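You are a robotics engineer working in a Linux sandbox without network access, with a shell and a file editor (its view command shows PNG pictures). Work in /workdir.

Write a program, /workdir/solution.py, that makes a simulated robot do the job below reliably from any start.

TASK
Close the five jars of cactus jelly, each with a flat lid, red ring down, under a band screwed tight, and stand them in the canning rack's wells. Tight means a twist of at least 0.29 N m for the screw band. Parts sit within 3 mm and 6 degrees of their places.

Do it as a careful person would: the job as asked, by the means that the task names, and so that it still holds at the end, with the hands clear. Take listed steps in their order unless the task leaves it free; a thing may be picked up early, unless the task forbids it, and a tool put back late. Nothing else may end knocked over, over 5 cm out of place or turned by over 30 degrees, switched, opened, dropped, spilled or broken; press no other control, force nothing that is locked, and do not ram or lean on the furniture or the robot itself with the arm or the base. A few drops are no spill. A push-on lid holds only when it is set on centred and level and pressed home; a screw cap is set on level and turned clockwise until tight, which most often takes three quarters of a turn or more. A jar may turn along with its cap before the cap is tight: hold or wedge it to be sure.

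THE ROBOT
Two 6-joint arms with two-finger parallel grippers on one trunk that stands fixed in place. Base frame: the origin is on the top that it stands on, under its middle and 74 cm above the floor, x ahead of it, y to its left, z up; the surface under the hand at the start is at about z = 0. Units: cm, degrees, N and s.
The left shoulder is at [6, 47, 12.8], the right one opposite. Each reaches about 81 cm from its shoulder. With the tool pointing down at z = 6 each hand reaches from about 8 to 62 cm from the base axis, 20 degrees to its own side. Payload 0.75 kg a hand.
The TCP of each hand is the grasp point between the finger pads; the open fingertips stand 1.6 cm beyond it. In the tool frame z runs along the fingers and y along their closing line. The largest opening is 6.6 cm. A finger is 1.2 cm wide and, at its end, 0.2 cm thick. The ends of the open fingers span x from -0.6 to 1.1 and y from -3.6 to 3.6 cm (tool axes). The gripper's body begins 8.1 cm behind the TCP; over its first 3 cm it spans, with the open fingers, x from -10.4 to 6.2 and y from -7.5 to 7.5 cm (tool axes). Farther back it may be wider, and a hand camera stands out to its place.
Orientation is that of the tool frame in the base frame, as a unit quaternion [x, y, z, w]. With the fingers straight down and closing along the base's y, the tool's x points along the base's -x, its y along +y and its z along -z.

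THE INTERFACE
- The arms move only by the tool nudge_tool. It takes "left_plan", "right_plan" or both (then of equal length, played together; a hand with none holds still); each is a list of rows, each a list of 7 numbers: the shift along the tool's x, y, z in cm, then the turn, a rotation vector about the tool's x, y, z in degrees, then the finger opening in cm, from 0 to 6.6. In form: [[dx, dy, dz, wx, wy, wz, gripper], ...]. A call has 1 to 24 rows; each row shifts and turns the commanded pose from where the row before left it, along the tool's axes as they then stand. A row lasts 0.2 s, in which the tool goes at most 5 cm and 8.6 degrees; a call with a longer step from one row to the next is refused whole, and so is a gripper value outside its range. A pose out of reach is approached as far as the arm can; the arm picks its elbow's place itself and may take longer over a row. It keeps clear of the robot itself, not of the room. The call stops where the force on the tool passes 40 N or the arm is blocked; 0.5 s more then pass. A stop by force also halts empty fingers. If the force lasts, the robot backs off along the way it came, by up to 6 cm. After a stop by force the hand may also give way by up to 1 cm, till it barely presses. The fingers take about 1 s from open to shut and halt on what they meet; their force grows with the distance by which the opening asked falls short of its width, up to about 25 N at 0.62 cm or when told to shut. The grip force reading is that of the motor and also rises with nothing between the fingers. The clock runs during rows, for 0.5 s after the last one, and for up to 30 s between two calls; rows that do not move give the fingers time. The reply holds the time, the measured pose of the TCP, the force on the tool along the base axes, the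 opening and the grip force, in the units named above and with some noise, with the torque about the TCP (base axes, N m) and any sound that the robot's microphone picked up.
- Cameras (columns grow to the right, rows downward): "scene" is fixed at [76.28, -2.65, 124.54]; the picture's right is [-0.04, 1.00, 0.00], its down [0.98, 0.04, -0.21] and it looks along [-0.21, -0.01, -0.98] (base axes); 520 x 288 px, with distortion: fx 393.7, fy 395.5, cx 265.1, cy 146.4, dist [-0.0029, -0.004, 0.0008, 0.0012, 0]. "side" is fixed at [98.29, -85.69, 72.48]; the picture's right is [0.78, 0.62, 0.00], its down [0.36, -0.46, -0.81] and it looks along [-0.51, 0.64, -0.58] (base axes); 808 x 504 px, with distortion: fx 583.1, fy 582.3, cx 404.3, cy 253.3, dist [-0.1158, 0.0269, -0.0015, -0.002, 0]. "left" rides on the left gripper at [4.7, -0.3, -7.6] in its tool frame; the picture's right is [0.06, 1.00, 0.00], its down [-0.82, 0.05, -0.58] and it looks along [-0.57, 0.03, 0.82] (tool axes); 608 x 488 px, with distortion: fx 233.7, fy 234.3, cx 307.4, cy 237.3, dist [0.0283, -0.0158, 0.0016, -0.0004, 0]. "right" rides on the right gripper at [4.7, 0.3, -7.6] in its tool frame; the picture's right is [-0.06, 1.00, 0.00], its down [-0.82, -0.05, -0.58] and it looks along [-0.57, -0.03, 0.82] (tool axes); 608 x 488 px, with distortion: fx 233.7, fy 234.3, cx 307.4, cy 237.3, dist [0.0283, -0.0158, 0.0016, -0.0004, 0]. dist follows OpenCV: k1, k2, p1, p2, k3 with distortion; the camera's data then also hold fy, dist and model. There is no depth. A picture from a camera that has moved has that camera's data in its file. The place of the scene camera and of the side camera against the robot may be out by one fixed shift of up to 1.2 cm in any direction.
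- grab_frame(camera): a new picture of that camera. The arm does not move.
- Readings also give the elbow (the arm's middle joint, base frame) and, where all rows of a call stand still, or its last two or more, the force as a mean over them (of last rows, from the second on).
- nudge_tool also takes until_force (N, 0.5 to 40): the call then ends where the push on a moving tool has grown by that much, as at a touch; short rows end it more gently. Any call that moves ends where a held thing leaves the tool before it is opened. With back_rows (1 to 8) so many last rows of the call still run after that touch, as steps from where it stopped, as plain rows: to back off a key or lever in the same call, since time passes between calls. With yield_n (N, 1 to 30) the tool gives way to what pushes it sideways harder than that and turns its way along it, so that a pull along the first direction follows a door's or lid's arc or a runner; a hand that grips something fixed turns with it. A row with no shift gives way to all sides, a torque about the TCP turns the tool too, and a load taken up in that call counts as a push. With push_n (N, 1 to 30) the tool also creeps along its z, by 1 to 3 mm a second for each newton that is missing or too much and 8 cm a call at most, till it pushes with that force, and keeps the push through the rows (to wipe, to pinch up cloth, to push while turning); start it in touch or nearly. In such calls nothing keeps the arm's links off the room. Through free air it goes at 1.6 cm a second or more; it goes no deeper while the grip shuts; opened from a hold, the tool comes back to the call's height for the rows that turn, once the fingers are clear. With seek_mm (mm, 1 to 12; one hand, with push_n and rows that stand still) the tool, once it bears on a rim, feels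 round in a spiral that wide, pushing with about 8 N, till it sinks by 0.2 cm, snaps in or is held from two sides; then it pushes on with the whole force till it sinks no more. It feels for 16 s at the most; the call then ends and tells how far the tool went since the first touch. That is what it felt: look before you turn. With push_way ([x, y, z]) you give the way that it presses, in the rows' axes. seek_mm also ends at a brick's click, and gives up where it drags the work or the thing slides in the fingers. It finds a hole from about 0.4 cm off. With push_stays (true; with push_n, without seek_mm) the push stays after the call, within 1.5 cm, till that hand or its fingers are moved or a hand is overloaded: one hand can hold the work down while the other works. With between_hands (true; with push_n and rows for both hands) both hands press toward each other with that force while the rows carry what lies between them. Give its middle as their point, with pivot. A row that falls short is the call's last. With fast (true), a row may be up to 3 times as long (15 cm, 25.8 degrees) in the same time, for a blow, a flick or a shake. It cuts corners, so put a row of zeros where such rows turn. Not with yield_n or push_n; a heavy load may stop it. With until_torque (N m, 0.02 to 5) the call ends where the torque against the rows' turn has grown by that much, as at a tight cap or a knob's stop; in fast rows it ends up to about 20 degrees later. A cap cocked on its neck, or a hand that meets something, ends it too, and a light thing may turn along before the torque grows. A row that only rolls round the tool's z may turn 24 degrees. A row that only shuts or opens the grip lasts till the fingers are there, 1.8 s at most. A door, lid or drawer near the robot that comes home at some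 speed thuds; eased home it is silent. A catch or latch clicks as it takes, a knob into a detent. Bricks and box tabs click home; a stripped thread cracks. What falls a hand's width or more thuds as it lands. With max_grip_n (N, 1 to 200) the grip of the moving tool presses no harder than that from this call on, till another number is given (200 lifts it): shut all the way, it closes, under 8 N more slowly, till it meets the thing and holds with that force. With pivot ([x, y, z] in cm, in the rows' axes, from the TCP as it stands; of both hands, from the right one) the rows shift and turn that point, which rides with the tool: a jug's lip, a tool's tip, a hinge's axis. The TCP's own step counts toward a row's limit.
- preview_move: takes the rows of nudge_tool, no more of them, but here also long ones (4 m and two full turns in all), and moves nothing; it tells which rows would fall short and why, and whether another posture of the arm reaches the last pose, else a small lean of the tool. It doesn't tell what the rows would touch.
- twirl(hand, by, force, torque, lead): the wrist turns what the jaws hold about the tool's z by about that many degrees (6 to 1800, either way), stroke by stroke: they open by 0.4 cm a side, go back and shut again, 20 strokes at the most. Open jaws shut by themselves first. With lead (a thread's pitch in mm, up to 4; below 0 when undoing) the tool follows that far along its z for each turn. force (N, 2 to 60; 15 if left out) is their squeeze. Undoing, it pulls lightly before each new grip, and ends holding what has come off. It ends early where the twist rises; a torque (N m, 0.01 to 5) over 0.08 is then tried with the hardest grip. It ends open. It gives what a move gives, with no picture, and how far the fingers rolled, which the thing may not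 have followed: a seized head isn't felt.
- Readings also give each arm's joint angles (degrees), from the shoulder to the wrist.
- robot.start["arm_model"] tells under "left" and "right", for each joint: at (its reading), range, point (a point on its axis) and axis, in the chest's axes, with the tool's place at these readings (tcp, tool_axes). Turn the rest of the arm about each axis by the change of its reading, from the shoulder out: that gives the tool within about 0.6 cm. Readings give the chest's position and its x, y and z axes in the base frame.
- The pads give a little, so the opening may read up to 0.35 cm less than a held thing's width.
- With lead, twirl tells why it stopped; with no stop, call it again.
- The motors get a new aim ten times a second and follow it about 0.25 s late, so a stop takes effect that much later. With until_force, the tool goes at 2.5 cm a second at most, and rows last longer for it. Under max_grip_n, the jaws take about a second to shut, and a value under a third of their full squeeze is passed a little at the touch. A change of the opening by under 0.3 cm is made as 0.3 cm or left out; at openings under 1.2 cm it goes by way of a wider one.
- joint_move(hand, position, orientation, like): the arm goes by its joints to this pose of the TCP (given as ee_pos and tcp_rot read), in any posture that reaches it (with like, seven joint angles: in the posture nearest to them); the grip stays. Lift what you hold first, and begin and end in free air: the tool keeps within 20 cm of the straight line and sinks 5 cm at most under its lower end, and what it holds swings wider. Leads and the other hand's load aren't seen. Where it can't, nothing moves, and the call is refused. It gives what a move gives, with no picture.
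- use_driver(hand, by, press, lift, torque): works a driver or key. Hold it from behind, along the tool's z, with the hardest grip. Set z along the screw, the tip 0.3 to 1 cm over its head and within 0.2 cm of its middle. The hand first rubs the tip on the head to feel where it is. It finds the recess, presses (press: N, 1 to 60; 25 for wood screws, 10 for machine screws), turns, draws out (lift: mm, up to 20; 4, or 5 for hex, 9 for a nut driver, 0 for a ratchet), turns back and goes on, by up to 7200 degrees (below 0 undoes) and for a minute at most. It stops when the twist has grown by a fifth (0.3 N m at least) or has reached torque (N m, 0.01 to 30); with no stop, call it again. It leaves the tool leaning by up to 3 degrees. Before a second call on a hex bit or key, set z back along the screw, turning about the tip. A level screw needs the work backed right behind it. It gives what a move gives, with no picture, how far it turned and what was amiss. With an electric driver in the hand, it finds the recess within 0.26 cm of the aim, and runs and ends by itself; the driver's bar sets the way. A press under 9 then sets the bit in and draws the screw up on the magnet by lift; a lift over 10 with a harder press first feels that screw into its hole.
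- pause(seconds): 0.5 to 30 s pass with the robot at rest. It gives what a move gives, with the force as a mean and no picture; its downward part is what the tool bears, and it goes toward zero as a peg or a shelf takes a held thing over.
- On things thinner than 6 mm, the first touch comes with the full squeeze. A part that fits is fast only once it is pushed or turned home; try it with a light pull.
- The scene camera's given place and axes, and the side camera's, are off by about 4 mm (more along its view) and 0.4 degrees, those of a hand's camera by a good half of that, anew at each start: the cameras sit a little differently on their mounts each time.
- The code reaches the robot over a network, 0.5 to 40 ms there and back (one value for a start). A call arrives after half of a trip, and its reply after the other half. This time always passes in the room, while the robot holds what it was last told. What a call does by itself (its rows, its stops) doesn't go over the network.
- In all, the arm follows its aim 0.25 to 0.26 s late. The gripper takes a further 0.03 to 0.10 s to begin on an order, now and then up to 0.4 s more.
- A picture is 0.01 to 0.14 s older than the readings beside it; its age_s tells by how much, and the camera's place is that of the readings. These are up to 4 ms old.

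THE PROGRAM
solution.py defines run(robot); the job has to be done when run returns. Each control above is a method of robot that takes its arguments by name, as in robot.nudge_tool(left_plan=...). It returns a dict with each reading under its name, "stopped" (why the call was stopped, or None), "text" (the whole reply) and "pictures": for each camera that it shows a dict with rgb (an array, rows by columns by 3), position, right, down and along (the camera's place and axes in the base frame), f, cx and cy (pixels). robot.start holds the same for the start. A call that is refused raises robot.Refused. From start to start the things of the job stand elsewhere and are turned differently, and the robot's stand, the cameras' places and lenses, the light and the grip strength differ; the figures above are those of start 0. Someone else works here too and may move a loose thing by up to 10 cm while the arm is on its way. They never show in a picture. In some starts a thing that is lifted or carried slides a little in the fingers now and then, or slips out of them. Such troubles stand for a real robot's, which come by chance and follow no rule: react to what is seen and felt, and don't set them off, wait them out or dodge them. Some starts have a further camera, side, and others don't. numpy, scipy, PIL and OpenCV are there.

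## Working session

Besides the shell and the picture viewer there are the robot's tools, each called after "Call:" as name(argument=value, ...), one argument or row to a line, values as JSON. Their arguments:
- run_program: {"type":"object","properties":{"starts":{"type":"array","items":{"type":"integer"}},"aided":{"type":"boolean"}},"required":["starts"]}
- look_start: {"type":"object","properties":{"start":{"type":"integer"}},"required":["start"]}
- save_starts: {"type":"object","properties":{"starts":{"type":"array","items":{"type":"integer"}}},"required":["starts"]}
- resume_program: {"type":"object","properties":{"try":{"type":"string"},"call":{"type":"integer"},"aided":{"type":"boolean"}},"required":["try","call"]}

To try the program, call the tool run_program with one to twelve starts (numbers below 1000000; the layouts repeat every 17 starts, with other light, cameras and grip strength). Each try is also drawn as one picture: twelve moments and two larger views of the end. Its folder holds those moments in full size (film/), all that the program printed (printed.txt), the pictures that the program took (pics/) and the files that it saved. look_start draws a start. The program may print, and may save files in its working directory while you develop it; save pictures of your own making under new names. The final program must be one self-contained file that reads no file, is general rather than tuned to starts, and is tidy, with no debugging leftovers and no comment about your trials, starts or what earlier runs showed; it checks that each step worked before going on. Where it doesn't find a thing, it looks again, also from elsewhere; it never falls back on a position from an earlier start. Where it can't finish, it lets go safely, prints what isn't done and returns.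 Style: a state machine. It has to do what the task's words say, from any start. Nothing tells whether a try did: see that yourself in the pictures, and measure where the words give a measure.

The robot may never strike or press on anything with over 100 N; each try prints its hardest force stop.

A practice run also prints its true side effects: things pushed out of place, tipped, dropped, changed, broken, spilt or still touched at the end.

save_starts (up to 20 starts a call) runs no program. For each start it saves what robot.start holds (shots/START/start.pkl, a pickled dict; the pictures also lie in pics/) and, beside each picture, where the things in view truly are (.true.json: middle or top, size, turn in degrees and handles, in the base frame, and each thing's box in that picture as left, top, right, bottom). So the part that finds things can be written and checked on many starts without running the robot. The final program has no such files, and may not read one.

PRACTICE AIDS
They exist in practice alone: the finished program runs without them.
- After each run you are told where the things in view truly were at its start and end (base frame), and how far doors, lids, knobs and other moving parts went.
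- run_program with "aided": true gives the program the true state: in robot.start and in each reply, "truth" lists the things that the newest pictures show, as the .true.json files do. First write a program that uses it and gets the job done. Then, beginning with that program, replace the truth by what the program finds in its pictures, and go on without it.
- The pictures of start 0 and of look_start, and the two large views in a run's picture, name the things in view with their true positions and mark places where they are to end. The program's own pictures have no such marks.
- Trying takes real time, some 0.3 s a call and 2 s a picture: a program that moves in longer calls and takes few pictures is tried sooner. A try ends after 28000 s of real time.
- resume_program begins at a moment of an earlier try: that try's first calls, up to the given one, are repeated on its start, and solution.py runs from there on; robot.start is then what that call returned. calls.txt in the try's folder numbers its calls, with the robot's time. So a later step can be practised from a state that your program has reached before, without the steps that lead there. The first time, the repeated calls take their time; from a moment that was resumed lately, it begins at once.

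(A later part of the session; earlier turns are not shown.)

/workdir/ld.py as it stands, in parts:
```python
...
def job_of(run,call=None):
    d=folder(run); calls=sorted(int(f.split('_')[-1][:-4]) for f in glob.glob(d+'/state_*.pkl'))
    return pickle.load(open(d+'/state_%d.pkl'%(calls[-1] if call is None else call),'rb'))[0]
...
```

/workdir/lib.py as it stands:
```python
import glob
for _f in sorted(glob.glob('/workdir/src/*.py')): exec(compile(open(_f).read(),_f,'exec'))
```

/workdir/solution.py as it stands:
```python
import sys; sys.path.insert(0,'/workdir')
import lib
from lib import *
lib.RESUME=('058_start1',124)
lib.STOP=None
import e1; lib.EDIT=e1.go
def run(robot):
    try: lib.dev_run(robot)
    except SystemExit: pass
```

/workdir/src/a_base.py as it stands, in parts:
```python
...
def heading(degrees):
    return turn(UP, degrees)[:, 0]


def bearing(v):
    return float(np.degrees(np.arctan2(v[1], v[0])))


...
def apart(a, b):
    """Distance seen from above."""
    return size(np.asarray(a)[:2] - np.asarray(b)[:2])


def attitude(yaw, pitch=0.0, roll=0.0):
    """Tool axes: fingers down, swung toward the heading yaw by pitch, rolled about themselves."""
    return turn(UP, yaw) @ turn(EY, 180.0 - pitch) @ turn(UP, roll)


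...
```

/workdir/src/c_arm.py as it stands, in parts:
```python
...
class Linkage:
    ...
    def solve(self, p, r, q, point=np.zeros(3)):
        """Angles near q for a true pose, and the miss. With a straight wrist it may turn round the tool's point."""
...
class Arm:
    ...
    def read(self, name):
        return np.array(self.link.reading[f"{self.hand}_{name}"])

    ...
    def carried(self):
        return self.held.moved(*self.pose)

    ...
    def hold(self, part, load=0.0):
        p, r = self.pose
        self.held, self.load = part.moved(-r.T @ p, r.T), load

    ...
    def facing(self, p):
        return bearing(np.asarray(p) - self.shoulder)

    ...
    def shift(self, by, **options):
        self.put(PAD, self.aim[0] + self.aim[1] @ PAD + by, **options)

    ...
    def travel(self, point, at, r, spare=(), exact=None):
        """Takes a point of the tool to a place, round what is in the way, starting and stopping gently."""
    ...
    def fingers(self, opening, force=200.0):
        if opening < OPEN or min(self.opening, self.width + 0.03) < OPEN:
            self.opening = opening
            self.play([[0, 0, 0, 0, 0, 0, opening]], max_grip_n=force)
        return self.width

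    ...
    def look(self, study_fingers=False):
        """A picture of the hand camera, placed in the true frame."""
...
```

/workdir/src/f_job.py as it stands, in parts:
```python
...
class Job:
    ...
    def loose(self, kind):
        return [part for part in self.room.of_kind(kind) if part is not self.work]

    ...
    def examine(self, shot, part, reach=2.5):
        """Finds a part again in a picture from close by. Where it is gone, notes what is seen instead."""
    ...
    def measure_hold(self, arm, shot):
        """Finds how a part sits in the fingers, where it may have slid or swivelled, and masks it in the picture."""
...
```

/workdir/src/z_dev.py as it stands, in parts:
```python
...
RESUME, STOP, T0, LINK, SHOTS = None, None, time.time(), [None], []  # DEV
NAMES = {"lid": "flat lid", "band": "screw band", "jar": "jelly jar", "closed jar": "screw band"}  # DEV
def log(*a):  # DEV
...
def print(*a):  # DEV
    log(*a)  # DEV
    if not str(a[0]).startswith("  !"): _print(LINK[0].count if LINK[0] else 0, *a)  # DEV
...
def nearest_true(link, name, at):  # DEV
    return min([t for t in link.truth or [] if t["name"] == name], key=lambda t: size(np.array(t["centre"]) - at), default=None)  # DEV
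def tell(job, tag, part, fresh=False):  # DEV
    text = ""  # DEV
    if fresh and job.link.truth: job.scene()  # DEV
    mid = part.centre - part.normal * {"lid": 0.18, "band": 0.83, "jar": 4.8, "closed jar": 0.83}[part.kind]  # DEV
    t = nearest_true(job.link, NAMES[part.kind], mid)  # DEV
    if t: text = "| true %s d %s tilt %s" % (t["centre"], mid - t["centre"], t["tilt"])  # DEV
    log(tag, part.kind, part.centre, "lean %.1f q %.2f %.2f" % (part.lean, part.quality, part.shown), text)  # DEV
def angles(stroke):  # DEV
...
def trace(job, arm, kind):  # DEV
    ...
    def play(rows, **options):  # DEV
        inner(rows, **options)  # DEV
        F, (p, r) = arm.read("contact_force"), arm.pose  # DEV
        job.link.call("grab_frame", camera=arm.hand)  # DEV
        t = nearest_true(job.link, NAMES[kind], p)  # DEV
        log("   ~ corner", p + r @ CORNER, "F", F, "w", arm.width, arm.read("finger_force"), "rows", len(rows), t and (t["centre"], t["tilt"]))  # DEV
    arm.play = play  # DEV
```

```bash
cd /workdir && cat > e1.py <<'E'
from lib import *
def go(job):
    arm=job.left; LINK[0]=job.link
    def g(*os,move=0,**k):
        arm.opening=os[-1]; arm.play([[0,0,move*(-1)**i,0,0,0,o] for i,o in enumerate(os)],**k); a=(arm.width,float(arm.read('finger_force')))
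        print('  cmd',os,move,k,a); return arm.width>6.55
    def reopen():
        for seq in ((6.1,6.6),(5.9,6.6),(5.6,6.6)):
            if arm.width>6.55: return
            g(*seq,max_grip_n=200)
    lid=min(job.loose('lid'),key=lambda p:apart(p.centre,job.station))
    yaw=arm.facing(lid.centre); r=attitude(yaw,20); ah=heading(yaw)
    for a,h,cmd,k in ((0.66,0.42,6.28,{}),(0.66,0.42,6.1,dict(max_grip_n=4)),(0.55,0.42,6.1,dict(max_grip_n=4)),(0.6,0.3,6.1,dict(max_grip_n=4))):
        arm.travel(CORNER,lid.centre-1.5*ah+3.4*UP,r)
        lid=job.examine(arm.look(),lid)
        arm.put(CORNER,lid.centre-(a+1.2)*ah-h*UP,step=1.2,exact=0.07)
        lid=job.examine(arm.look(),lid,1.2)
        arm.put(CORNER,lid.centre-a*ah-h*UP,step=0.4)
        p,rr=arm.pose; print('try',a,h,'corner',(lid.centre-p-rr@CORNER)@np.array([ah,rr[:,1],UP]).T)
        g(cmd,**k); arm.hold(lid); arm.shift(0.6*UP,step=0.2)
        sh=arm.look(); ok=job.measure_hold(arm,sh); p,rr=arm.pose
        print('   held',ok,(arm.carried.centre-p-rr@CORNER)@np.array([ah,rr[:,1],UP]).T,'lean %.1f'%arm.carried.lean,nearest_true(job.link,'flat lid',lid.centre)['centre'])
        arm.held=None
        g(6.1,6.6,max_grip_n=4) or reopen()
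        sh=arm.look(); t=nearest_true(job.link,'flat lid',lid.centre); print('   after',t['centre'],t['tilt'])
        arm.shift(-0.7*UP,step=0.2,learn=False); arm.shift(-1.5*ah,step=0.4); arm.fingers(OPEN)
    raise SystemExit
E
```

```text
(no output)
```

Call:
resume_program(
  try="058_start1",
  call=124,
  aided=true,
)

```text
start 1: the program ran to its end; ended at 285 s after 67 calls; force stops 0; side effects: none; picture: runs/061_start1/film.png
truly, at the start (base frame, cm): canning rack middle [51.0, -10.0, 1.9], turned 90.0 degrees; jelly jar middle [47.8, -53.2, 5.8], turned 123.0 degrees; flat lid middle [63.2, 10.9, 2.4], turned 89.0 degrees; jelly jar middle [63.3, -47.1, 5.8], turned 151.0 degrees; flat lid middle [63.4, 21.3, 2.4], turned 89.0 degrees; jelly jar middle [51.7, -39.6, 5.8], turned 93.0 degrees; flat lid middle [63.6, 31.7, 2.4], turned 89.0 degrees; jelly jar middle [37.9, -53.9, 5.8], turned -5.0 degrees; flat lid middle [63.8, 42.1, 2.4], turned 89.0 degrees; jelly jar middle [36.1, -38.5, 5.8], turned 103.0 degrees; flat lid middle [52.3, 16.4, 2.4], turned 89.0 degrees; screw band middle [39.3, 8.8, 1.8], turned 162.0 degrees; screw band middle [36.3, 21.0, 1.8], turned -144.0 degrees; screw band middle [41.6, 32.2, 1.8], turned 89.0 degrees; screw band middle [42.0, 47.5, 1.7], turned -160.0 degrees; screw band middle [52.7, 37.2, 1.8], turned 89.0 degrees
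truly, at the end (base frame, cm): canning rack middle [51.0, -10.0, 1.9], turned 90.0 degrees; jelly jar middle [47.8, -53.2, 5.8], turned 123.0 degrees; flat lid middle [63.2, 10.9, 2.4], turned 89.0 degrees; jelly jar middle [63.3, -47.1, 5.8], turned 151.0 degrees; flat lid middle [63.4, 21.3, 2.4], turned 89.0 degrees; jelly jar middle [39.7, 10.3, 5.8], turned 127.0 degrees; flat lid middle [63.6, 31.7, 2.4], turned 89.0 degrees; jelly jar middle [37.9, -53.9, 5.8], turned -5.0 degrees; flat lid middle [63.8, 42.1, 2.4], turned 89.0 degrees; jelly jar middle [36.1, -38.5, 5.8], turned 103.0 degrees; flat lid middle [53.0, 16.1, 2.4], turned 92.0 degrees; screw band middle [49.8, 25.4, 1.8], turned -173.0 degrees; screw band middle [36.3, 21.0, 1.8], turned -144.0 degrees; screw band middle [41.6, 32.2, 1.8], turned 89.0 degrees; screw band middle [42.0, 47.5, 1.7], turned -160.0 degrees; screw band middle [52.7, 37.2, 1.8], turned 89.0 degrees
132 try 0.66 0.42 corner [0.6  0.01 0.43]
133   cmd (6.28,) 0 {} (6.44, 7.6)
135    held True [0.58 0.   0.47] lean 0.6 [52.3, 16.4, 3.1]
136   cmd (6.1, 6.6) 0 {'max_grip_n': 4} (6.59, 0.0)
137    after [52.4, 16.3, 2.4] 0
149 try 0.66 0.42 corner [0.65 0.01 0.28]
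150   cmd (6.1,) 0 {'max_grip_n': 4} (6.46, 4.8)
152    held True [0.62 0.01 0.36] lean 0.6 [52.4, 16.4, 3.0]
153   cmd (6.1, 6.6) 0 {'max_grip_n': 4} (6.46, 5.5)
154   cmd (6.1, 6.6) 0 {'max_grip_n': 200} (6.59, 0.1)
155    after [52.6, 16.4, 2.4] 0
165 try 0.55 0.42 corner [0.6  0.1  0.55]
166   cmd (6.1,) 0 {'max_grip_n': 4} (6.44, 4.6)
168    held True [0.57 0.   0.62] lean 0.4 [52.6, 16.3, 3.0]
169   cmd (6.1, 6.6) 0 {'max_grip_n': 4} (6.44, 4.6)
170   cmd (6.1, 6.6) 0 {'max_grip_n': 200} (6.59, 0.1)
171    after [52.7, 16.3, 2.4] 0
183 try 0.6 0.3 corner [ 0.67 -0.04  0.44]
184   cmd (6.1,) 0 {'max_grip_n': 4} (6.44, 4.6)
186    held True [ 0.63 -0.    0.55] lean 1.2 [53.0, 16.1, 3.5]
187   cmd (6.1, 6.6) 0 {'max_grip_n': 4} (6.44, 4.5)
188   cmd (6.1, 6.6) 0 {'max_grip_n': 200} (6.59, 0.1)
189    after [53.0, 16.1, 2.4] 0
```

```bash
cd /workdir && python - <<'E'
from ld import *
job=job_of('058_start1',179); L=job.left; print(L.model.limits.T, L.model.zero, L.model.axes)
lid=np.array([41.88,8.19,11.15]); print(L.facing(lid),bearing(job.work.centre-lid),apart(lid,L.shoulder))
for off in (180,160,140,120,90,60):
  for pitch in (5,12,20):
    r=attitude(L.facing(lid)+off,pitch)
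    base = L.model.zero[0] + L.model.axes[0, 2] * (L.facing(lid) - L.facing(L.model.tool[0]))
    print(off,pitch,[ (lambda s:(s[0].round(),round(s[1],1)))(L.model.solve(lid-r@CORNER,r,[base,10,80,0,90,g],CORNER)) for g in (0,-off)])
E
```

```text
[[-175. -104.    2. -175. -105. -175.]
 [ 175.   70.  178.  175.  126.  175.]] [52.08 17.18 70.76  0.04 93.45 51.52] [[ 0.    0.   -1.  ]
 [ 0.79  0.61  0.  ]
 [ 0.79  0.61  0.  ]
 [-0.61  0.79 -0.04]
 [ 0.79  0.61 -0.  ]
 [ 0.02 -0.02  1.  ]]
-47.24513281517055 135.13639716625823 52.85395362506007
180 5 [(array([  45.,   43.,   43.,    3.,  100., -172.]), 0.2), (array([  45.,   43.,   43.,    3.,  100., -172.]), 0.2)]
180 12 [(array([  45.,   58.,   15.,    3.,  120., -172.]), 0.2), (array([  45.,   58.,   15.,    3.,  120., -172.]), 0.2)]
180 20 [(array([  45.,   57.,   20.,    3.,  117., -172.]), 1.9), (array([  45.,   57.,   21.,    3.,  117., -172.]), 1.8)]
160 5 [(array([ 46.,  43.,  44.,   1., 100., 161.]), 0.0), (array([  46.,   43.,   44.,    1.,  100., -172.]), 0.6)]
160 12 [(array([ 47.,  55.,  22.,  -1., 116., 161.]), 0.0), (array([  47.,   55.,   21.,   -1.,  116., -172.]), 0.8)]
160 20 [(array([ 48.,  57.,  20.,  -4., 117., 160.]), 1.7), (array([  47.,   56.,   21.,   -2.,  116., -172.]), 1.9)]
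140 5 [(array([ 47.,  42.,  46.,  -0.,  98., 142.]), 0.0), (array([  47.,   42.,   45.,   -0.,   98., -172.]), 1.0)]
140 12 [(array([ 49.,  50.,  32.,  -5., 110., 142.]), 0.0), (array([  49.,   50.,   31.,   -5.,  110., -172.]), 1.3)]
140 20 [(array([ 50.,  61.,  11., -11., 123., 137.]), 0.7), (array([  50.,   61.,   14.,   -9.,  122., -172.]), 2.4)]
120 5 [(array([ 47.,  40.,  49.,  -1.,  95., 122.]), 0.0), (array([  47.,   41.,   48.,   -1.,   96., -172.]), 1.5)]
120 12 [(array([ 50.,  45.,  41.,  -7., 102., 123.]), 0.0), (array([  50.,   45.,   40.,   -7.,  103., -172.]), 1.9)]
120 20 [(array([ 52.,  52.,  30., -14., 112., 123.]), 0.0), (array([  52.,   53.,   28.,  -14.,  113., -172.]), 2.6)]
90 5 [(array([48., 37., 54., -2., 91., 93.]), 0.0), (array([  48.,   38.,   53.,   -2.,   91., -172.]), 2.1)]
90 12 [(array([51., 38., 54., -9., 91., 96.]), 0.0), (array([  51.,   38.,   53.,   -9.,   92., -172.]), 2.7)]
90 20 [(array([ 54.,  39.,  54., -17.,  92.,  99.]), 0.0), (array([  54.,   39.,   53.,  -17.,   92., -172.]), 3.5)]
60 5 [(array([48., 34., 59., -2., 86., 63.]), 0.0), (array([48., 34., 59., -2., 86., 63.]), 0.0)]
60 12 [(array([50., 32., 65., -8., 80., 67.]), 0.0), (array([50., 32., 65., -8., 80., 67.]), 0.0)]
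60 20 [(array([ 53.,  29.,  70., -16.,  75.,  73.]), 0.0), (array([ 53.,  29.,  70., -16.,  75.,  73.]), 0.0)]
```

```bash
cd /workdir && ls && wc -l src/*.py && cat dv.sh lib.py && cat src/a_base.py src/z_dev.py
```

```text
__pycache__
an1.py
an2.py
an3.py
an4.py
an5.py
an6.py
ctl.py
dev.py
dv.sh
e1.py
exp.py
kin.py
ld.py
lib.py
mont.py
off.py
old
pics
plot.py
runs
shots
solution.py
src
start0
t1.py
t10.py
t11.py
t12.py
t13.py
t14.py
t15.py
t16.py
t17.py
t18.py
t19.py
t2.py
t20.py
t21.py
t3.py
t4.py
t5.py
t6.py
t7.py
t8.py
t9.py
vis.py
w
   91 src/a_base.py
  340 src/b_vision.py
  406 src/c_arm.py
   52 src/d_find.py
  160 src/e_room.py
  780 src/f_job.py
   58 src/z_dev.py
 1887 total
#!/bin/bash
# dv.sh [resume-run call] [STOP] [extra code] : writes the development stub
cat > /workdir/solution.py <<EOT
import sys; sys.path.insert(0,'/workdir')
import lib
from lib import *
lib.RESUME=$([ -n "$1" ] && [ "$1" != - ] && echo "('$1',$2)" || echo None)
lib.STOP=${3:-None}
$4
def run(robot):
    try: lib.dev_run(robot)
    except SystemExit: pass
EOT
import glob
for _f in sorted(glob.glob('/workdir/src/*.py')): exec(compile(open(_f).read(),_f,'exec'))
import itertools
from contextlib import suppress
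from functools import cache, partial

import cv2
import numpy as np
from scipy.optimize import least_squares
from scipy.spatial.transform import Rotation

RADIAN = np.pi / 180
UP = np.array([0.0, 0.0, 1.0])
EX, EY = np.array([1.0, 0.0, 0.0]), np.array([0.0, 1.0, 0.0])


# ---------------------------------------------------------------- geometry

def unit(v):
    return v / np.maximum(np.linalg.norm(v, axis=-1, keepdims=True), 1e-9)


def size(v):
    return float(np.linalg.norm(v))


def cross(a, b):
    return a[..., [1, 2, 0]] * b[..., [2, 0, 1]] - a[..., [2, 0, 1]] * b[..., [1, 2, 0]]


def turn(axis, degrees):
    x, y, z = axis
    skew = np.array([[0, -z, y], [z, 0, -x], [-y, x, 0]], float)
    a = np.radians(degrees)
    return np.eye(3) + np.sin(a) * skew + (1 - np.cos(a)) * skew @ skew


def to_matrix(vector):
    return turn(unit(np.asarray(vector, float)), size(vector))


def to_vector(matrix):
    return Rotation.from_matrix(matrix).as_rotvec(degrees=True)


def angle_between(a, b):
    return float(np.degrees(np.arctan2(size(cross(a, b)), np.dot(a, b))))


def swing(a, b):
    """The shortest rotation that takes direction a to direction b."""
    return turn(unit(cross(a, b)), angle_between(a, b))


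def heading(degrees):
    return turn(UP, degrees)[:, 0]


def bearing(v):
    return float(np.degrees(np.arctan2(v[1], v[0])))


def wrap(degrees):
    return (degrees + 180.0) % 360.0 - 180.0


def at_height(p, z):
    return np.array([p[0], p[1], z], float)


def apart(a, b):
    """Distance seen from above."""
    return size(np.asarray(a)[:2] - np.asarray(b)[:2])


def attitude(yaw, pitch=0.0, roll=0.0):
    """Tool axes: fingers down, swung toward the heading yaw by pitch, rolled about themselves."""
    return turn(UP, yaw) @ turn(EY, 180.0 - pitch) @ turn(UP, roll)


def spokes(normal, count):
    a = unit(cross(normal, EY if abs(normal[1]) < 0.9 else EX))
    t = np.linspace(0, 2 * np.pi, count, endpoint=False)[:, None]
    return np.cos(t) * a + np.sin(t) * cross(normal, a)


def box(xs, ys, zs, step=2.5):
    """Points that fill a box."""
    return np.array(list(itertools.product(*(np.linspace(a, b, int(np.ceil(abs(b - a) / step)) + 1) for a, b in (xs, ys, zs)))))


class Trouble(Exception):
    """A step did not work as it should."""
import pickle, time, glob as _glob  # DEV
np.set_printoptions(precision=2, suppress=True, linewidth=200)  # DEV
RESUME, STOP, T0, LINK, SHOTS = None, None, time.time(), [None], []  # DEV
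NAMES = {"lid": "flat lid", "band": "screw band", "jar": "jelly jar", "closed jar": "screw band"}  # DEV
def log(*a):  # DEV
    with open("log.txt", "a") as f: _print(LINK[0].count if LINK[0] else 0, *a, file=f)  # DEV
import builtins; _print = builtins.print  # DEV
def print(*a):  # DEV
    log(*a)  # DEV
    if not str(a[0]).startswith("  !"): _print(LINK[0].count if LINK[0] else 0, *a)  # DEV
def keep(arm, shot):  # DEV
    SHOTS.append((arm.link.count, arm.hand, shot.origin, shot.axes, shot.tool, shot.q, arm.width, shot.focal, shot.middle, shot.dist, arm.held and (arm.held.kind, arm.held.centre, arm.held.normal)))  # DEV
    pickle.dump(SHOTS, open("shots.pkl", "wb"))  # DEV
def nearest_true(link, name, at):  # DEV
    return min([t for t in link.truth or [] if t["name"] == name], key=lambda t: size(np.array(t["centre"]) - at), default=None)  # DEV
def tell(job, tag, part, fresh=False):  # DEV
    text = ""  # DEV
    if fresh and job.link.truth: job.scene()  # DEV
    mid = part.centre - part.normal * {"lid": 0.18, "band": 0.83, "jar": 4.8, "closed jar": 0.83}[part.kind]  # DEV
    t = nearest_true(job.link, NAMES[part.kind], mid)  # DEV
    if t: text = "| true %s d %s tilt %s" % (t["centre"], mid - t["centre"], t["tilt"])  # DEV
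    log(tag, part.kind, part.centre, "lean %.1f q %.2f %.2f" % (part.lean, part.quality, part.shown), text)  # DEV
def angles(stroke):  # DEV
    link = stroke.arm.link  # DEV
    if not link.truth or not WATCH: return ""  # DEV
    link.call("grab_frame", camera="side" if "side" in WATCH else "scene")  # DEV
    j, b = nearest_true(link, "jelly jar", stroke.centre), nearest_true(link, "screw band", stroke.centre)  # DEV
    return "jar %s %s band %s %s" % (j["centre"], j["yaw"], b["centre"], b["yaw"])  # DEV
WATCH = ""  # DEV
def checkpoint(job, state):  # DEV
    LINK[0] = job.link  # DEV
    name = getattr(state, "func", state).__name__  # DEV
    log("==", name, "t %.0f real %.0f" % (job.link.reading["t"], time.time() - T0))  # DEV
    robot, reading = job.link.robot, job.link.reading  # DEV
    plays = [a.__dict__.pop("play", None) for a in (job.left, job.right)]  # DEV
    job.link.robot, job.link.reading = None, {k: v for k, v in reading.items() if k != "pictures"}  # DEV
    known = [a.known for a in (job.left, job.right)]  # DEV
    job.left.known = job.right.known = (None, None)  # DEV
    pickle.dump((job, state), open("state_%d.pkl" % job.link.count, "wb"))  # DEV
    job.link.robot, job.link.reading = robot, reading  # DEV
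    for a, play in zip((job.left, job.right), plays): a.__dict__.update({"play": play} if play else {})  # DEV
    if STOP and STOP(job, name): raise SystemExit  # DEV
def dev_run(robot):  # DEV
    if not RESUME: return run(robot)  # DEV
    job, state = pickle.load(open(sorted(_glob.glob("/workdir/runs/%s*/state_%d.pkl" % RESUME))[0], "rb"))  # DEV
    job.link.robot, job.link.truth = robot, robot.start.get("truth")  # DEV
    if EDIT: state = EDIT(job) or state  # DEV
    job.run(state)  # DEV
EDIT, HALT = None, False  # DEV
def trace(job, arm, kind):  # DEV
    inner = arm.play  # DEV
    def play(rows, **options):  # DEV
        inner(rows, **options)  # DEV
        F, (p, r) = arm.read("contact_force"), arm.pose  # DEV
        job.link.call("grab_frame", camera=arm.hand)  # DEV
        t = nearest_true(job.link, NAMES[kind], p)  # DEV
        log("   ~ corner", p + r @ CORNER, "F", F, "w", arm.width, arm.read("finger_force"), "rows", len(rows), t and (t["centre"], t["tilt"]))  # DEV
    arm.play = play  # DEV
```

```bash
cd /workdir && cat src/b_vision.py
```

```text
# ---------------------------------------------------------------- pictures

GREY, RED, GOLD = range(3)
ALL, NEAR, FAR, WALL = 0, 1, -1, 2

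# Radius and height of each kind of part.
BULK = {"lid": (3.36, 0.3), "band": (3.7, 1.65), "jar": (3.4, 9.6), "closed jar": (3.7, 10.02), "rack": (12.3, 3.85)}

# The edges of each part, from the middle of its top: radius, height, rounding (of a wall: its length),
# the side of the part that shows it, channel, sign of the outward step.
EDGES = {
    "lid": [(3.36, -0.03, 0.0, ALL, GREY, 0), (2.86, 0.0, 0.0, ALL, GREY, 0), (2.57, -0.08, 0.0, ALL, GREY, 0),
            (1.22, -0.08, 0.0, ALL, GREY, 0), (0.97, -0.06, 0.0, ALL, GREY, 0)],
    "band": [(2.81, 0.0, 0.0, ALL, GREY, 0), (2.80, -0.05, 0.0, NEAR, GOLD, 1),
             (3.29, -0.17, 0.30, FAR, GOLD, -1), (3.53, -1.42, 0.10, NEAR, GOLD, -1)],
    "jar": [(2.82, 0.0, 0.0, NEAR, RED, -1), (2.83, -0.70, 0.0, FAR, RED, -1),
            (3.20, -0.54, 0.0, NEAR, GREY, 0), (3.20, 0.0, 0.0, FAR, GREY, 0)],
    "closed jar": [(3.55, -1.65, 0.0, NEAR, GOLD, 0), (3.29, -0.30, 0.30, NEAR, GOLD, 0),
                   (3.55, -0.4, 1.0, WALL, GOLD, -1), (3.39, -4.0, 5.0, WALL, GREY, 0), (3.1, -4.0, 5.0, WALL, RED, -1)],
    "well": [(3.75, 0.0, 0.18, ALL, GREY, 0), (3.75, 0.0, -0.18, ALL, GREY, 0)],
}

# A finger in the tool frame, y counted outward from its pad.
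TIP_Z, TIP_FRONT, TIP_BACK, TIP_THICK = 1.56, -0.09, 0.88, 0.21
FRONT_EDGE, BACK_EDGE = np.array([-1.09, 0.30, -3.0]), np.array([0.30, 0.64, -1.5])


class Shot:
    """A picture and the pose of its camera."""

    def __init__(self, picture):
        self.image = np.asarray(picture["rgb"], np.float32)
        self.origin = np.array(picture["position"], float)
        u, _, v = np.linalg.svd(np.array([picture["right"], picture["down"], picture["along"]], float))
        self.axes = u @ v
        self.focal = np.array([picture["f"], picture.get("fy", picture["f"])], float)
        self.middle = np.array([picture["cx"], picture["cy"]], float)
        self.dist = np.array(picture.get("dist", [0.0] * 5), float)
        self.clear = np.zeros(self.image.shape[:2], np.uint8)
        self.clear[3:-3, 3:-3] = 1
        self.slope_cache = {}

    def move(self, shift, rotation):
        self.origin = rotation @ self.origin + shift
        self.axes = self.axes @ rotation.T

    def project(self, points):
        q = (np.asarray(points, float) - self.origin) @ self.axes.T
        depth = np.maximum(q[..., 2], 0.05)
        x, y = q[..., 0] / depth, q[..., 1] / depth
        r = np.minimum(x * x + y * y, 3.0)
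        k1, k2, p1, p2, k3 = self.dist
        gain = 1 + r * (k1 + r * (k2 + r * k3))
        bent = [x * gain + 2 * p1 * x * y + p2 * (r + 2 * x * x), y * gain + p1 * (r + 2 * y * y) + 2 * p2 * x * y]
        return np.stack(bent, -1) * self.focal + self.middle

    def ray(self, pixels):
        lens = np.array([[self.focal[0], 0, self.middle[0]], [0, self.focal[1], self.middle[1]], [0, 0, 1]])
        q = cv2.undistortPoints(np.asarray(pixels, float).reshape(-1, 1, 2), lens, self.dist).reshape(-1, 2)
        return unit(np.c_[q, np.ones(len(q))] @ self.axes)

    def depth(self, point):
        return float((point - self.origin) @ self.axes[2])

    @staticmethod
    def pick(layer, pixels, mode=cv2.INTER_LINEAR):
        grid = np.asarray(pixels, np.float32)
        grid = grid if grid.ndim == 3 else grid.reshape(-1, 1, 2)
        return cv2.remap(layer, grid, None, mode).reshape(np.shape(pixels)[:-1] + layer.shape[2:])

    def shows(self, pixels):
        return self.pick(self.clear, pixels, cv2.INTER_NEAREST) > 0

    def colours(self, points):
        pixels = self.project(points)
        return self.pick(self.image, pixels)[self.shows(pixels)]

    def slopes(self, channel, blur):
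        """The channel's gradient, along columns and along rows."""
        if (channel, blur) not in self.slope_cache:
            image = cv2.GaussianBlur(self.image, (0, 0), blur)
            r, g, b = np.moveaxis(image, 2, 0)
            if channel == GREY:
                layer = np.dstack([90 * np.log((r + g + b) / 3 + 50), 260 * (r - b) / (r + b + 60)])
            elif channel == RED:
                layer = 150 * (r - g) / (r + g + 30)
            else:
                layer = 200 * ((r + g) / 2 - b) / ((r + g) / 2 + b + 40)
            gain = max(1.0, blur) / 8
            self.slope_cache[channel, blur] = [cv2.Sobel(layer, -1, i, 1 - i) * gain for i in (1, 0)]
        return self.slope_cache[channel, blur]

    def edge_strength(self, pixels, outward, channel, sign, blur):
        """How sharply the channel steps across an edge at these pixels (points by samples)."""
        gx, gy = (self.pick(layer, pixels) for layer in self.slopes(channel, blur))
        nx, ny = outward[:, None, 0].astype(np.float32), outward[:, None, 1].astype(np.float32)
        if channel == GREY:
            nx, ny = nx[..., None], ny[..., None]
        across, along = gx * nx + gy * ny, gx * ny - gy * nx
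        if channel == GREY:
            return np.linalg.norm(across, axis=-1) - 0.7 * np.linalg.norm(along, axis=-1)
        return (sign * across if sign else np.abs(across)) - 0.7 * np.abs(along)

    def hide(self, points, margin=0):
        """Marks the outline of these points as not to be read."""
        hull = cv2.convexHull(np.clip(self.project(points), -4000, 4000).astype(np.int32))
        cv2.fillConvexPoly(self.clear, hull, 0)
        if margin:
            cv2.polylines(self.clear, [hull], True, 0, 2 * margin)

    def hide_fingers(self, position, axes, opening):
        front, back = np.array([TIP_FRONT, 0, TIP_Z]), np.array([TIP_BACK, 0, TIP_Z])
        outer = back + [0, TIP_THICK, 0]
        blade = [front, back, outer, front + 2.4 * FRONT_EDGE, outer + 3.2 * BACK_EDGE, [-2.0, 3.0, -5.6]]
        root = list(itertools.product((-2.0, 2.35), (0.75, 4.4), (-3.3, -6.5)))
        for part, side in itertools.product((blade, root), (1, -1)):
            self.hide(position + ((np.array(part) + [0, opening / 2, 0]) * [1, side, 1]) @ axes.T, 4)
        palm = np.array(list(itertools.product((-8.0, -1.5), (-6.0, 6.0), (-6.3, -7.5))))
        self.hide(position + palm @ axes.T)


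def best_along(strength, steps):
    """For each row of samples, where its peak lies, and how high it is."""
    rows = np.arange(len(strength))
    i = np.clip(strength.argmax(1), 1, len(steps) - 2)
    before, peak, after = strength[rows, i - 1], strength[rows, i], strength[rows, i + 1]
    bend = np.minimum(before - 2 * peak + after, -1e-6)
    where = steps[i] + np.clip(0.5 * (before - after) / bend, -1, 1) * (steps[1] - steps[0])
    return where, np.where((peak >= before) & (peak >= after), peak, 0.0)


def finger_edges(opening):
    """Points on the fingers' outline as the hand camera sees it, and the way it runs there."""
    front, back = np.array([TIP_FRONT, opening / 2, TIP_Z]), np.array([TIP_BACK, opening / 2, TIP_Z])
    long, short = np.linspace(0.12, 1, 10)[:, None], np.linspace(0.2, 0.8, 6)[:, None]
    points = np.vstack([back + [0, TIP_THICK, 0] + long * BACK_EDGE, back + short * (front - back),
                        front + long * FRONT_EDGE])
    ways = np.vstack([0 * long + BACK_EDGE, 0 * short + back - front, 0 * long - FRONT_EDGE])
    return np.vstack([points, points * [1, -1, 1]]), np.vstack([ways, ways * [-1, 1, -1]])


def camera_error(shot, opening, guess):
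    """How far a hand camera truly sits from its given place, told by the fingers. The shot is in tool axes."""
    points, ways = finger_edges(opening)
    light = cv2.GaussianBlur(np.log(shot.image.mean(2) + 30), (0, 0), 0.7)
    shift = np.array(guess, float)
    for span in (14, 9, 5, 3, 2):
        pixels = shot.project(points - shift)
        along = unit(shot.project(points - shift + 0.01 * ways) - pixels)
        outward = np.c_[along[:, 1], -along[:, 0]]
        steps = np.arange(-span, span + 0.1, 0.5)
        line = pixels[:, None] + steps[:, None] * outward[:, None]
        rise = shot.pick(light, line + 0.5 * outward[:, None]) - shot.pick(light, line - 0.5 * outward[:, None])
        where, height = best_along(np.sign(rise.sum()) * rise, steps)
        found, good = pixels + where[:, None] * outward, height > 0.05

        def misfit(x):
            return np.r_[np.sum((shot.project(points - x) - found) * outward, 1)[good], x]

        shift = least_squares(misfit, shift, loss="cauchy", f_scale=span / 4).x
    return shift, float(np.sum(np.abs(misfit(shift)[:-3]) < 0.8) / len(points))


class Part:
    """A round part: the middle of its top, its axis, and how well it fitted the picture that it was seen in."""

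    def __init__(self, kind, centre, normal=UP, quality=0.0, shown=0.0):
        self.kind, self.centre, self.normal = kind, np.array(centre, float), np.array(normal, float)
        self.quality, self.shown = quality, shown

    @property
    def lean(self):
        return angle_between(self.normal, UP)

    @property
    def foot(self):
        return self.centre - BULK[self.kind][1] * self.normal

    def moved(self, shift, rotation):
        return Part(self.kind, rotation @ self.centre + shift, rotation @ self.normal, self.quality, self.shown)

    def outline(self):
        radius, height = BULK[self.kind]
        levels = np.linspace(self.centre, self.foot, int(height / 3) + 2)
        return (levels[:, None] + radius * spokes(self.normal, 16)).reshape(-1, 3)

    def distance(self, points):
        radius, height = BULK[self.kind]
        along = (points - self.centre) @ self.normal
        out = np.linalg.norm(points - self.centre - along[:, None] * self.normal, axis=1) - radius
        return beyond(np.c_[out, np.abs(along + height / 2) - height / 2])


def beyond(excess):
    """The distance from a solid, given how far points lie beyond each pair of its faces."""
    return np.linalg.norm(np.maximum(excess, 0), axis=1) + np.minimum(excess.max(1), 0)


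def edge_points(shot, edge, centre, normal, count):
    radius, height, rounding, side = edge[:4]
    if side == WALL:
        toward = cross(cross(normal, shot.origin - centre), normal)
        angle = np.degrees(np.arccos(min(radius / size(toward), 1)))
        out = np.repeat([turn(normal, sign * angle) @ unit(toward) for sign in (1, -1)], int(count * rounding / 20) + 3, 0)
        heights = np.tile(np.linspace(height, height - rounding, len(out) // 2), 2)[:, None]
        along = np.sign(cross(out, toward) @ normal)[:, None] * normal
        return centre + heights * normal + radius * out, along, np.full(len(out), angle > 30)
    out = spokes(normal, count)
    along = cross(normal, out)
    points = centre + height * normal + radius * out
    sight = unit(shot.origin - points)
    if rounding:
        points = points + rounding * unit(cross(along, sight)) * np.sign(sight @ normal)[:, None]
    facing = np.sum(out * sight, 1)
    return points, along, np.ones(count, bool) if side == ALL else side * facing > 0


def edge_pixels(shot, edge, centre, normal, count):
    points, along, facing = edge_points(shot, edge, centre, normal, count)
    pixels = shot.project(points)
    way = unit(shot.project(points + 0.01 * along) - pixels)
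    outward = np.c_[way[:, 1], -way[:, 0]]
    return points, pixels, outward * np.sign(np.sum(outward * (pixels - pixels.mean(0)))), facing


def slide_search(shot, edges, centre, normal, reach, deep):
    """Slides the part's edges over the picture, by up to reach cm across and deep cm in depth."""
    depth = shot.depth(centre)
    span = max(2.0, reach * shot.focal[0] / depth)
    step = max(1.0, span / 14)
    blur = 0.8 if step < 1.3 else 1.4 if step < 2.4 else 2.2
    grid = np.arange(-span, span + 0.01, step)
    shifts = np.array([s for s in itertools.product(grid, grid) if np.hypot(*s) <= span + 0.01], np.float32)
    growth = max(edge[0] for edge in edges) * shot.focal[0] / depth * deep / depth
    pivot, best = shot.project(centre), (-1.0, None, None)
    drawn = [edge_pixels(shot, edge, centre, normal, int(14 * edge[0]) + 4) for edge in edges]
    for scale in 1 + np.linspace(-1, 1, 2 * int(np.ceil(growth / step)) + 1) * deep / depth:
        total, count, whole = 0.0, 0.0, 0
        for edge, (_, pixels, outward, facing) in zip(edges, drawn):
            if facing.any():
                at = (pivot + (pixels[facing] - pivot) * scale).astype(np.float32)[:, None] + shifts
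                strength = np.maximum(shot.edge_strength(at, outward[facing], *edge[4:], blur), 0)
                shown = shot.shows(at)
                total = total + np.sum(shown * strength / (strength + 4), 0)
                count, whole = count + shown.sum(0), whole + facing.sum()
        score = total / (count + 0.25 * whole + 1e-6)
        if score.max() > best[0]:
            best = (score.max(), shifts[score.argmax()], scale)
    ray = shot.ray(pivot + best[1])[0]
    return shot.origin + ray * depth / best[2] / (ray @ shot.axes[2])


def find_edges(shot, edges, centre, normal, span):
    """Points of the part's edges in view: place, outward way in the picture, the real edge's offset, its strength."""
    steps, found, whole = np.arange(-span - 0.5, span + 0.6, 0.5), [], 0
    for edge in edges:
        points, pixels, outward, facing = edge_pixels(shot, edge, centre, normal, int(26 * edge[0]) + 4)
        strength = shot.edge_strength(pixels[:, None] + steps[:, None] * outward[:, None], outward, *edge[4:], 0.8)
        found.append(np.column_stack([points, outward, *best_along(strength, steps)])[facing & shot.shows(pixels)])
        whole += facing.sum()
    shot.edge_ids = np.concatenate([[i] * len(f) for i, f in enumerate(found)])  # DEV
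    found = np.vstack(found)
    return found[:, :3], found[:, 3:5], found[:, 5], found[:, 6], len(found) / whole


def locate(shot, kind, centre, normal=UP, reach=1.0, deep=0.5, lean=3.0):
    """Fits a part near a guess; reach, deep (cm) and lean (degrees) tell how far off the guess may be."""
    edges, centre, normal = EDGES[kind], np.array(centre, float), unit(np.array(normal, float))
    if shot.depth(centre) < 4:
        return Part(kind, centre, normal)
    guess, sight, tips, slack = centre, unit(centre - shot.origin), spokes(normal, 4)[:2], max(deep, 0.05)
    while reach > 0.12:
        centre = slide_search(shot, edges, centre, normal, reach, deep)
        reach, deep = reach / 4, deep / 2
    prior = np.vstack([np.r_[0.4 * sight / slack, 0, 0], np.eye(5)[3:] * 1.5 / lean, np.eye(5)[:3] * 0.3])
    for span in (2.5, 2.5, 2.0, 1.5, 1.5):
        points, outward, offset, strength, shown = find_edges(shot, edges, centre, normal, span)
        if np.sum(strength > 1.2) < 15:
            return Part(kind, centre, normal, 0.0, shown)
        pixels = shot.project(points)
        moves = np.sum((shot.project(points + 0.01 * np.eye(3)[:, None]) - pixels) * outward, 2).T / 0.01
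        arms = (points - centre) * RADIAN
        rows = np.c_[moves, (arms @ normal)[:, None] * (moves @ tips.T) - (arms @ tips.T) * (moves @ normal)[:, None]]
        drift = np.r_[prior[:3] @ np.r_[guess - centre, -(tips @ normal) / RADIAN], 0, 0, 0]
        sure, x = np.where(strength > 1.2, np.abs(strength) / (np.abs(strength) + 3), 0), np.zeros(5)
        for scale in np.array([4, 2, 1, 1, 1]) * span / 4:
            weighted = rows.T * sure / (1 + ((rows @ x - offset) / scale) ** 2)
            x = np.linalg.solve(weighted @ rows + prior.T @ prior, weighted @ offset + prior.T @ drift)
        centre, normal = centre + x[:3], unit(normal + RADIAN * x[3:] @ tips)
    return Part(kind, centre, normal, np.mean((sure > 0) & (np.abs(rows @ x - offset) < 0.7)), shown)


def draw(shot, kind, seen, canvas, zoom=1, corner=(0, 0), colour=(0, 255, 0)):  # DEV
    for edge in EDGES[kind]:  # DEV
        _, pixels, _, facing = edge_pixels(shot, edge, seen.centre, seen.normal, 40)  # DEV
        for p in ((pixels - corner + 0.5) * zoom - 0.5)[facing & shot.shows(pixels)]:  # DEV
            cv2.circle(canvas, (int(p[0] * 16), int(p[1] * 16)), 12, colour, -1, 8, 4)  # DEV


def ground_plan(shot, height, reach, scale=5):
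    """The picture laid out on a level plane round the camera's foot: the plane's points and their pixels."""
    steps = np.arange(-reach, reach, 1 / scale)
    x, y = np.meshgrid(steps + shot.origin[0], steps + shot.origin[1], indexing="ij")
    points = np.dstack([x, y, np.full_like(x, height)])
    pixels = shot.project(points)
    pixels[unit(points - shot.origin) @ shot.axes[2] < 0.52] = -10
    return points, pixels


def round_things(shot, height, reach, most=14):
    """Where rings about as wide as a jar's mouth show, if they lie at this height."""
    points, pixels = ground_plan(shot, height, reach)
    shown = cv2.erode(shot.shows(pixels).astype(np.float32), np.ones((3, 3)))
    r, g, b = np.moveaxis(cv2.GaussianBlur(shot.pick(shot.image, pixels), (0, 0), 0.7), 2, 0)
    tensor = 0
    for layer in (90 * np.log((r + g + b) / 3 + 50), 260 * (r - b) / (r + b + 60), 150 * (r - g) / (r + g + 30)):
        tensor = tensor + (cv2.Sobel(layer, -1, 1, 0) + 1j * cv2.Sobel(layer, -1, 0, 1)) ** 2 / 64
    tensor = shown * tensor / (np.abs(tensor) + 9)
    steps = np.arange(-22, 23) / 5
    offset = steps + 1j * steps[:, None]
    ring = np.exp(-((np.abs(offset) - 3.1) / 0.6) ** 2).astype(np.float32)
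    radial = (ring * np.exp(2j * np.angle(offset))).astype(np.complex64)
    score = sum(cv2.filter2D(np.ascontiguousarray(part(tensor), np.float32), -1, part(radial).copy()) for part in (np.real, np.imag))
    score = score / (0.7 * cv2.filter2D(shown, -1, ring) + 0.3 * ring.sum())
    peaks = (score == cv2.dilate(score, np.ones((21, 21)))) & (score > 0.2)
    order = np.argsort(-score[peaks])[:most]
    return points[peaks][order], score[peaks][order]


def colour_shares(shot, centre, normal, radii):
    """The shares of red, gold and grey on circles round a point."""
    colours = shot.colours(centre + np.multiply.outer(radii, spokes(normal, 36)).reshape(-1, 3))
    if len(colours) < 10:
        return 0.0, 0.0, 0.0
    r, g, b = colours.T + 4
    red = (g < 0.55 * r) & (b > 0.75 * g)
    gold = (b < 0.56 * g) & (g > 0.6 * r)
    grey = np.minimum(b, g) > 0.72 * r
    return red.mean(), gold.mean(), grey.mean()
```

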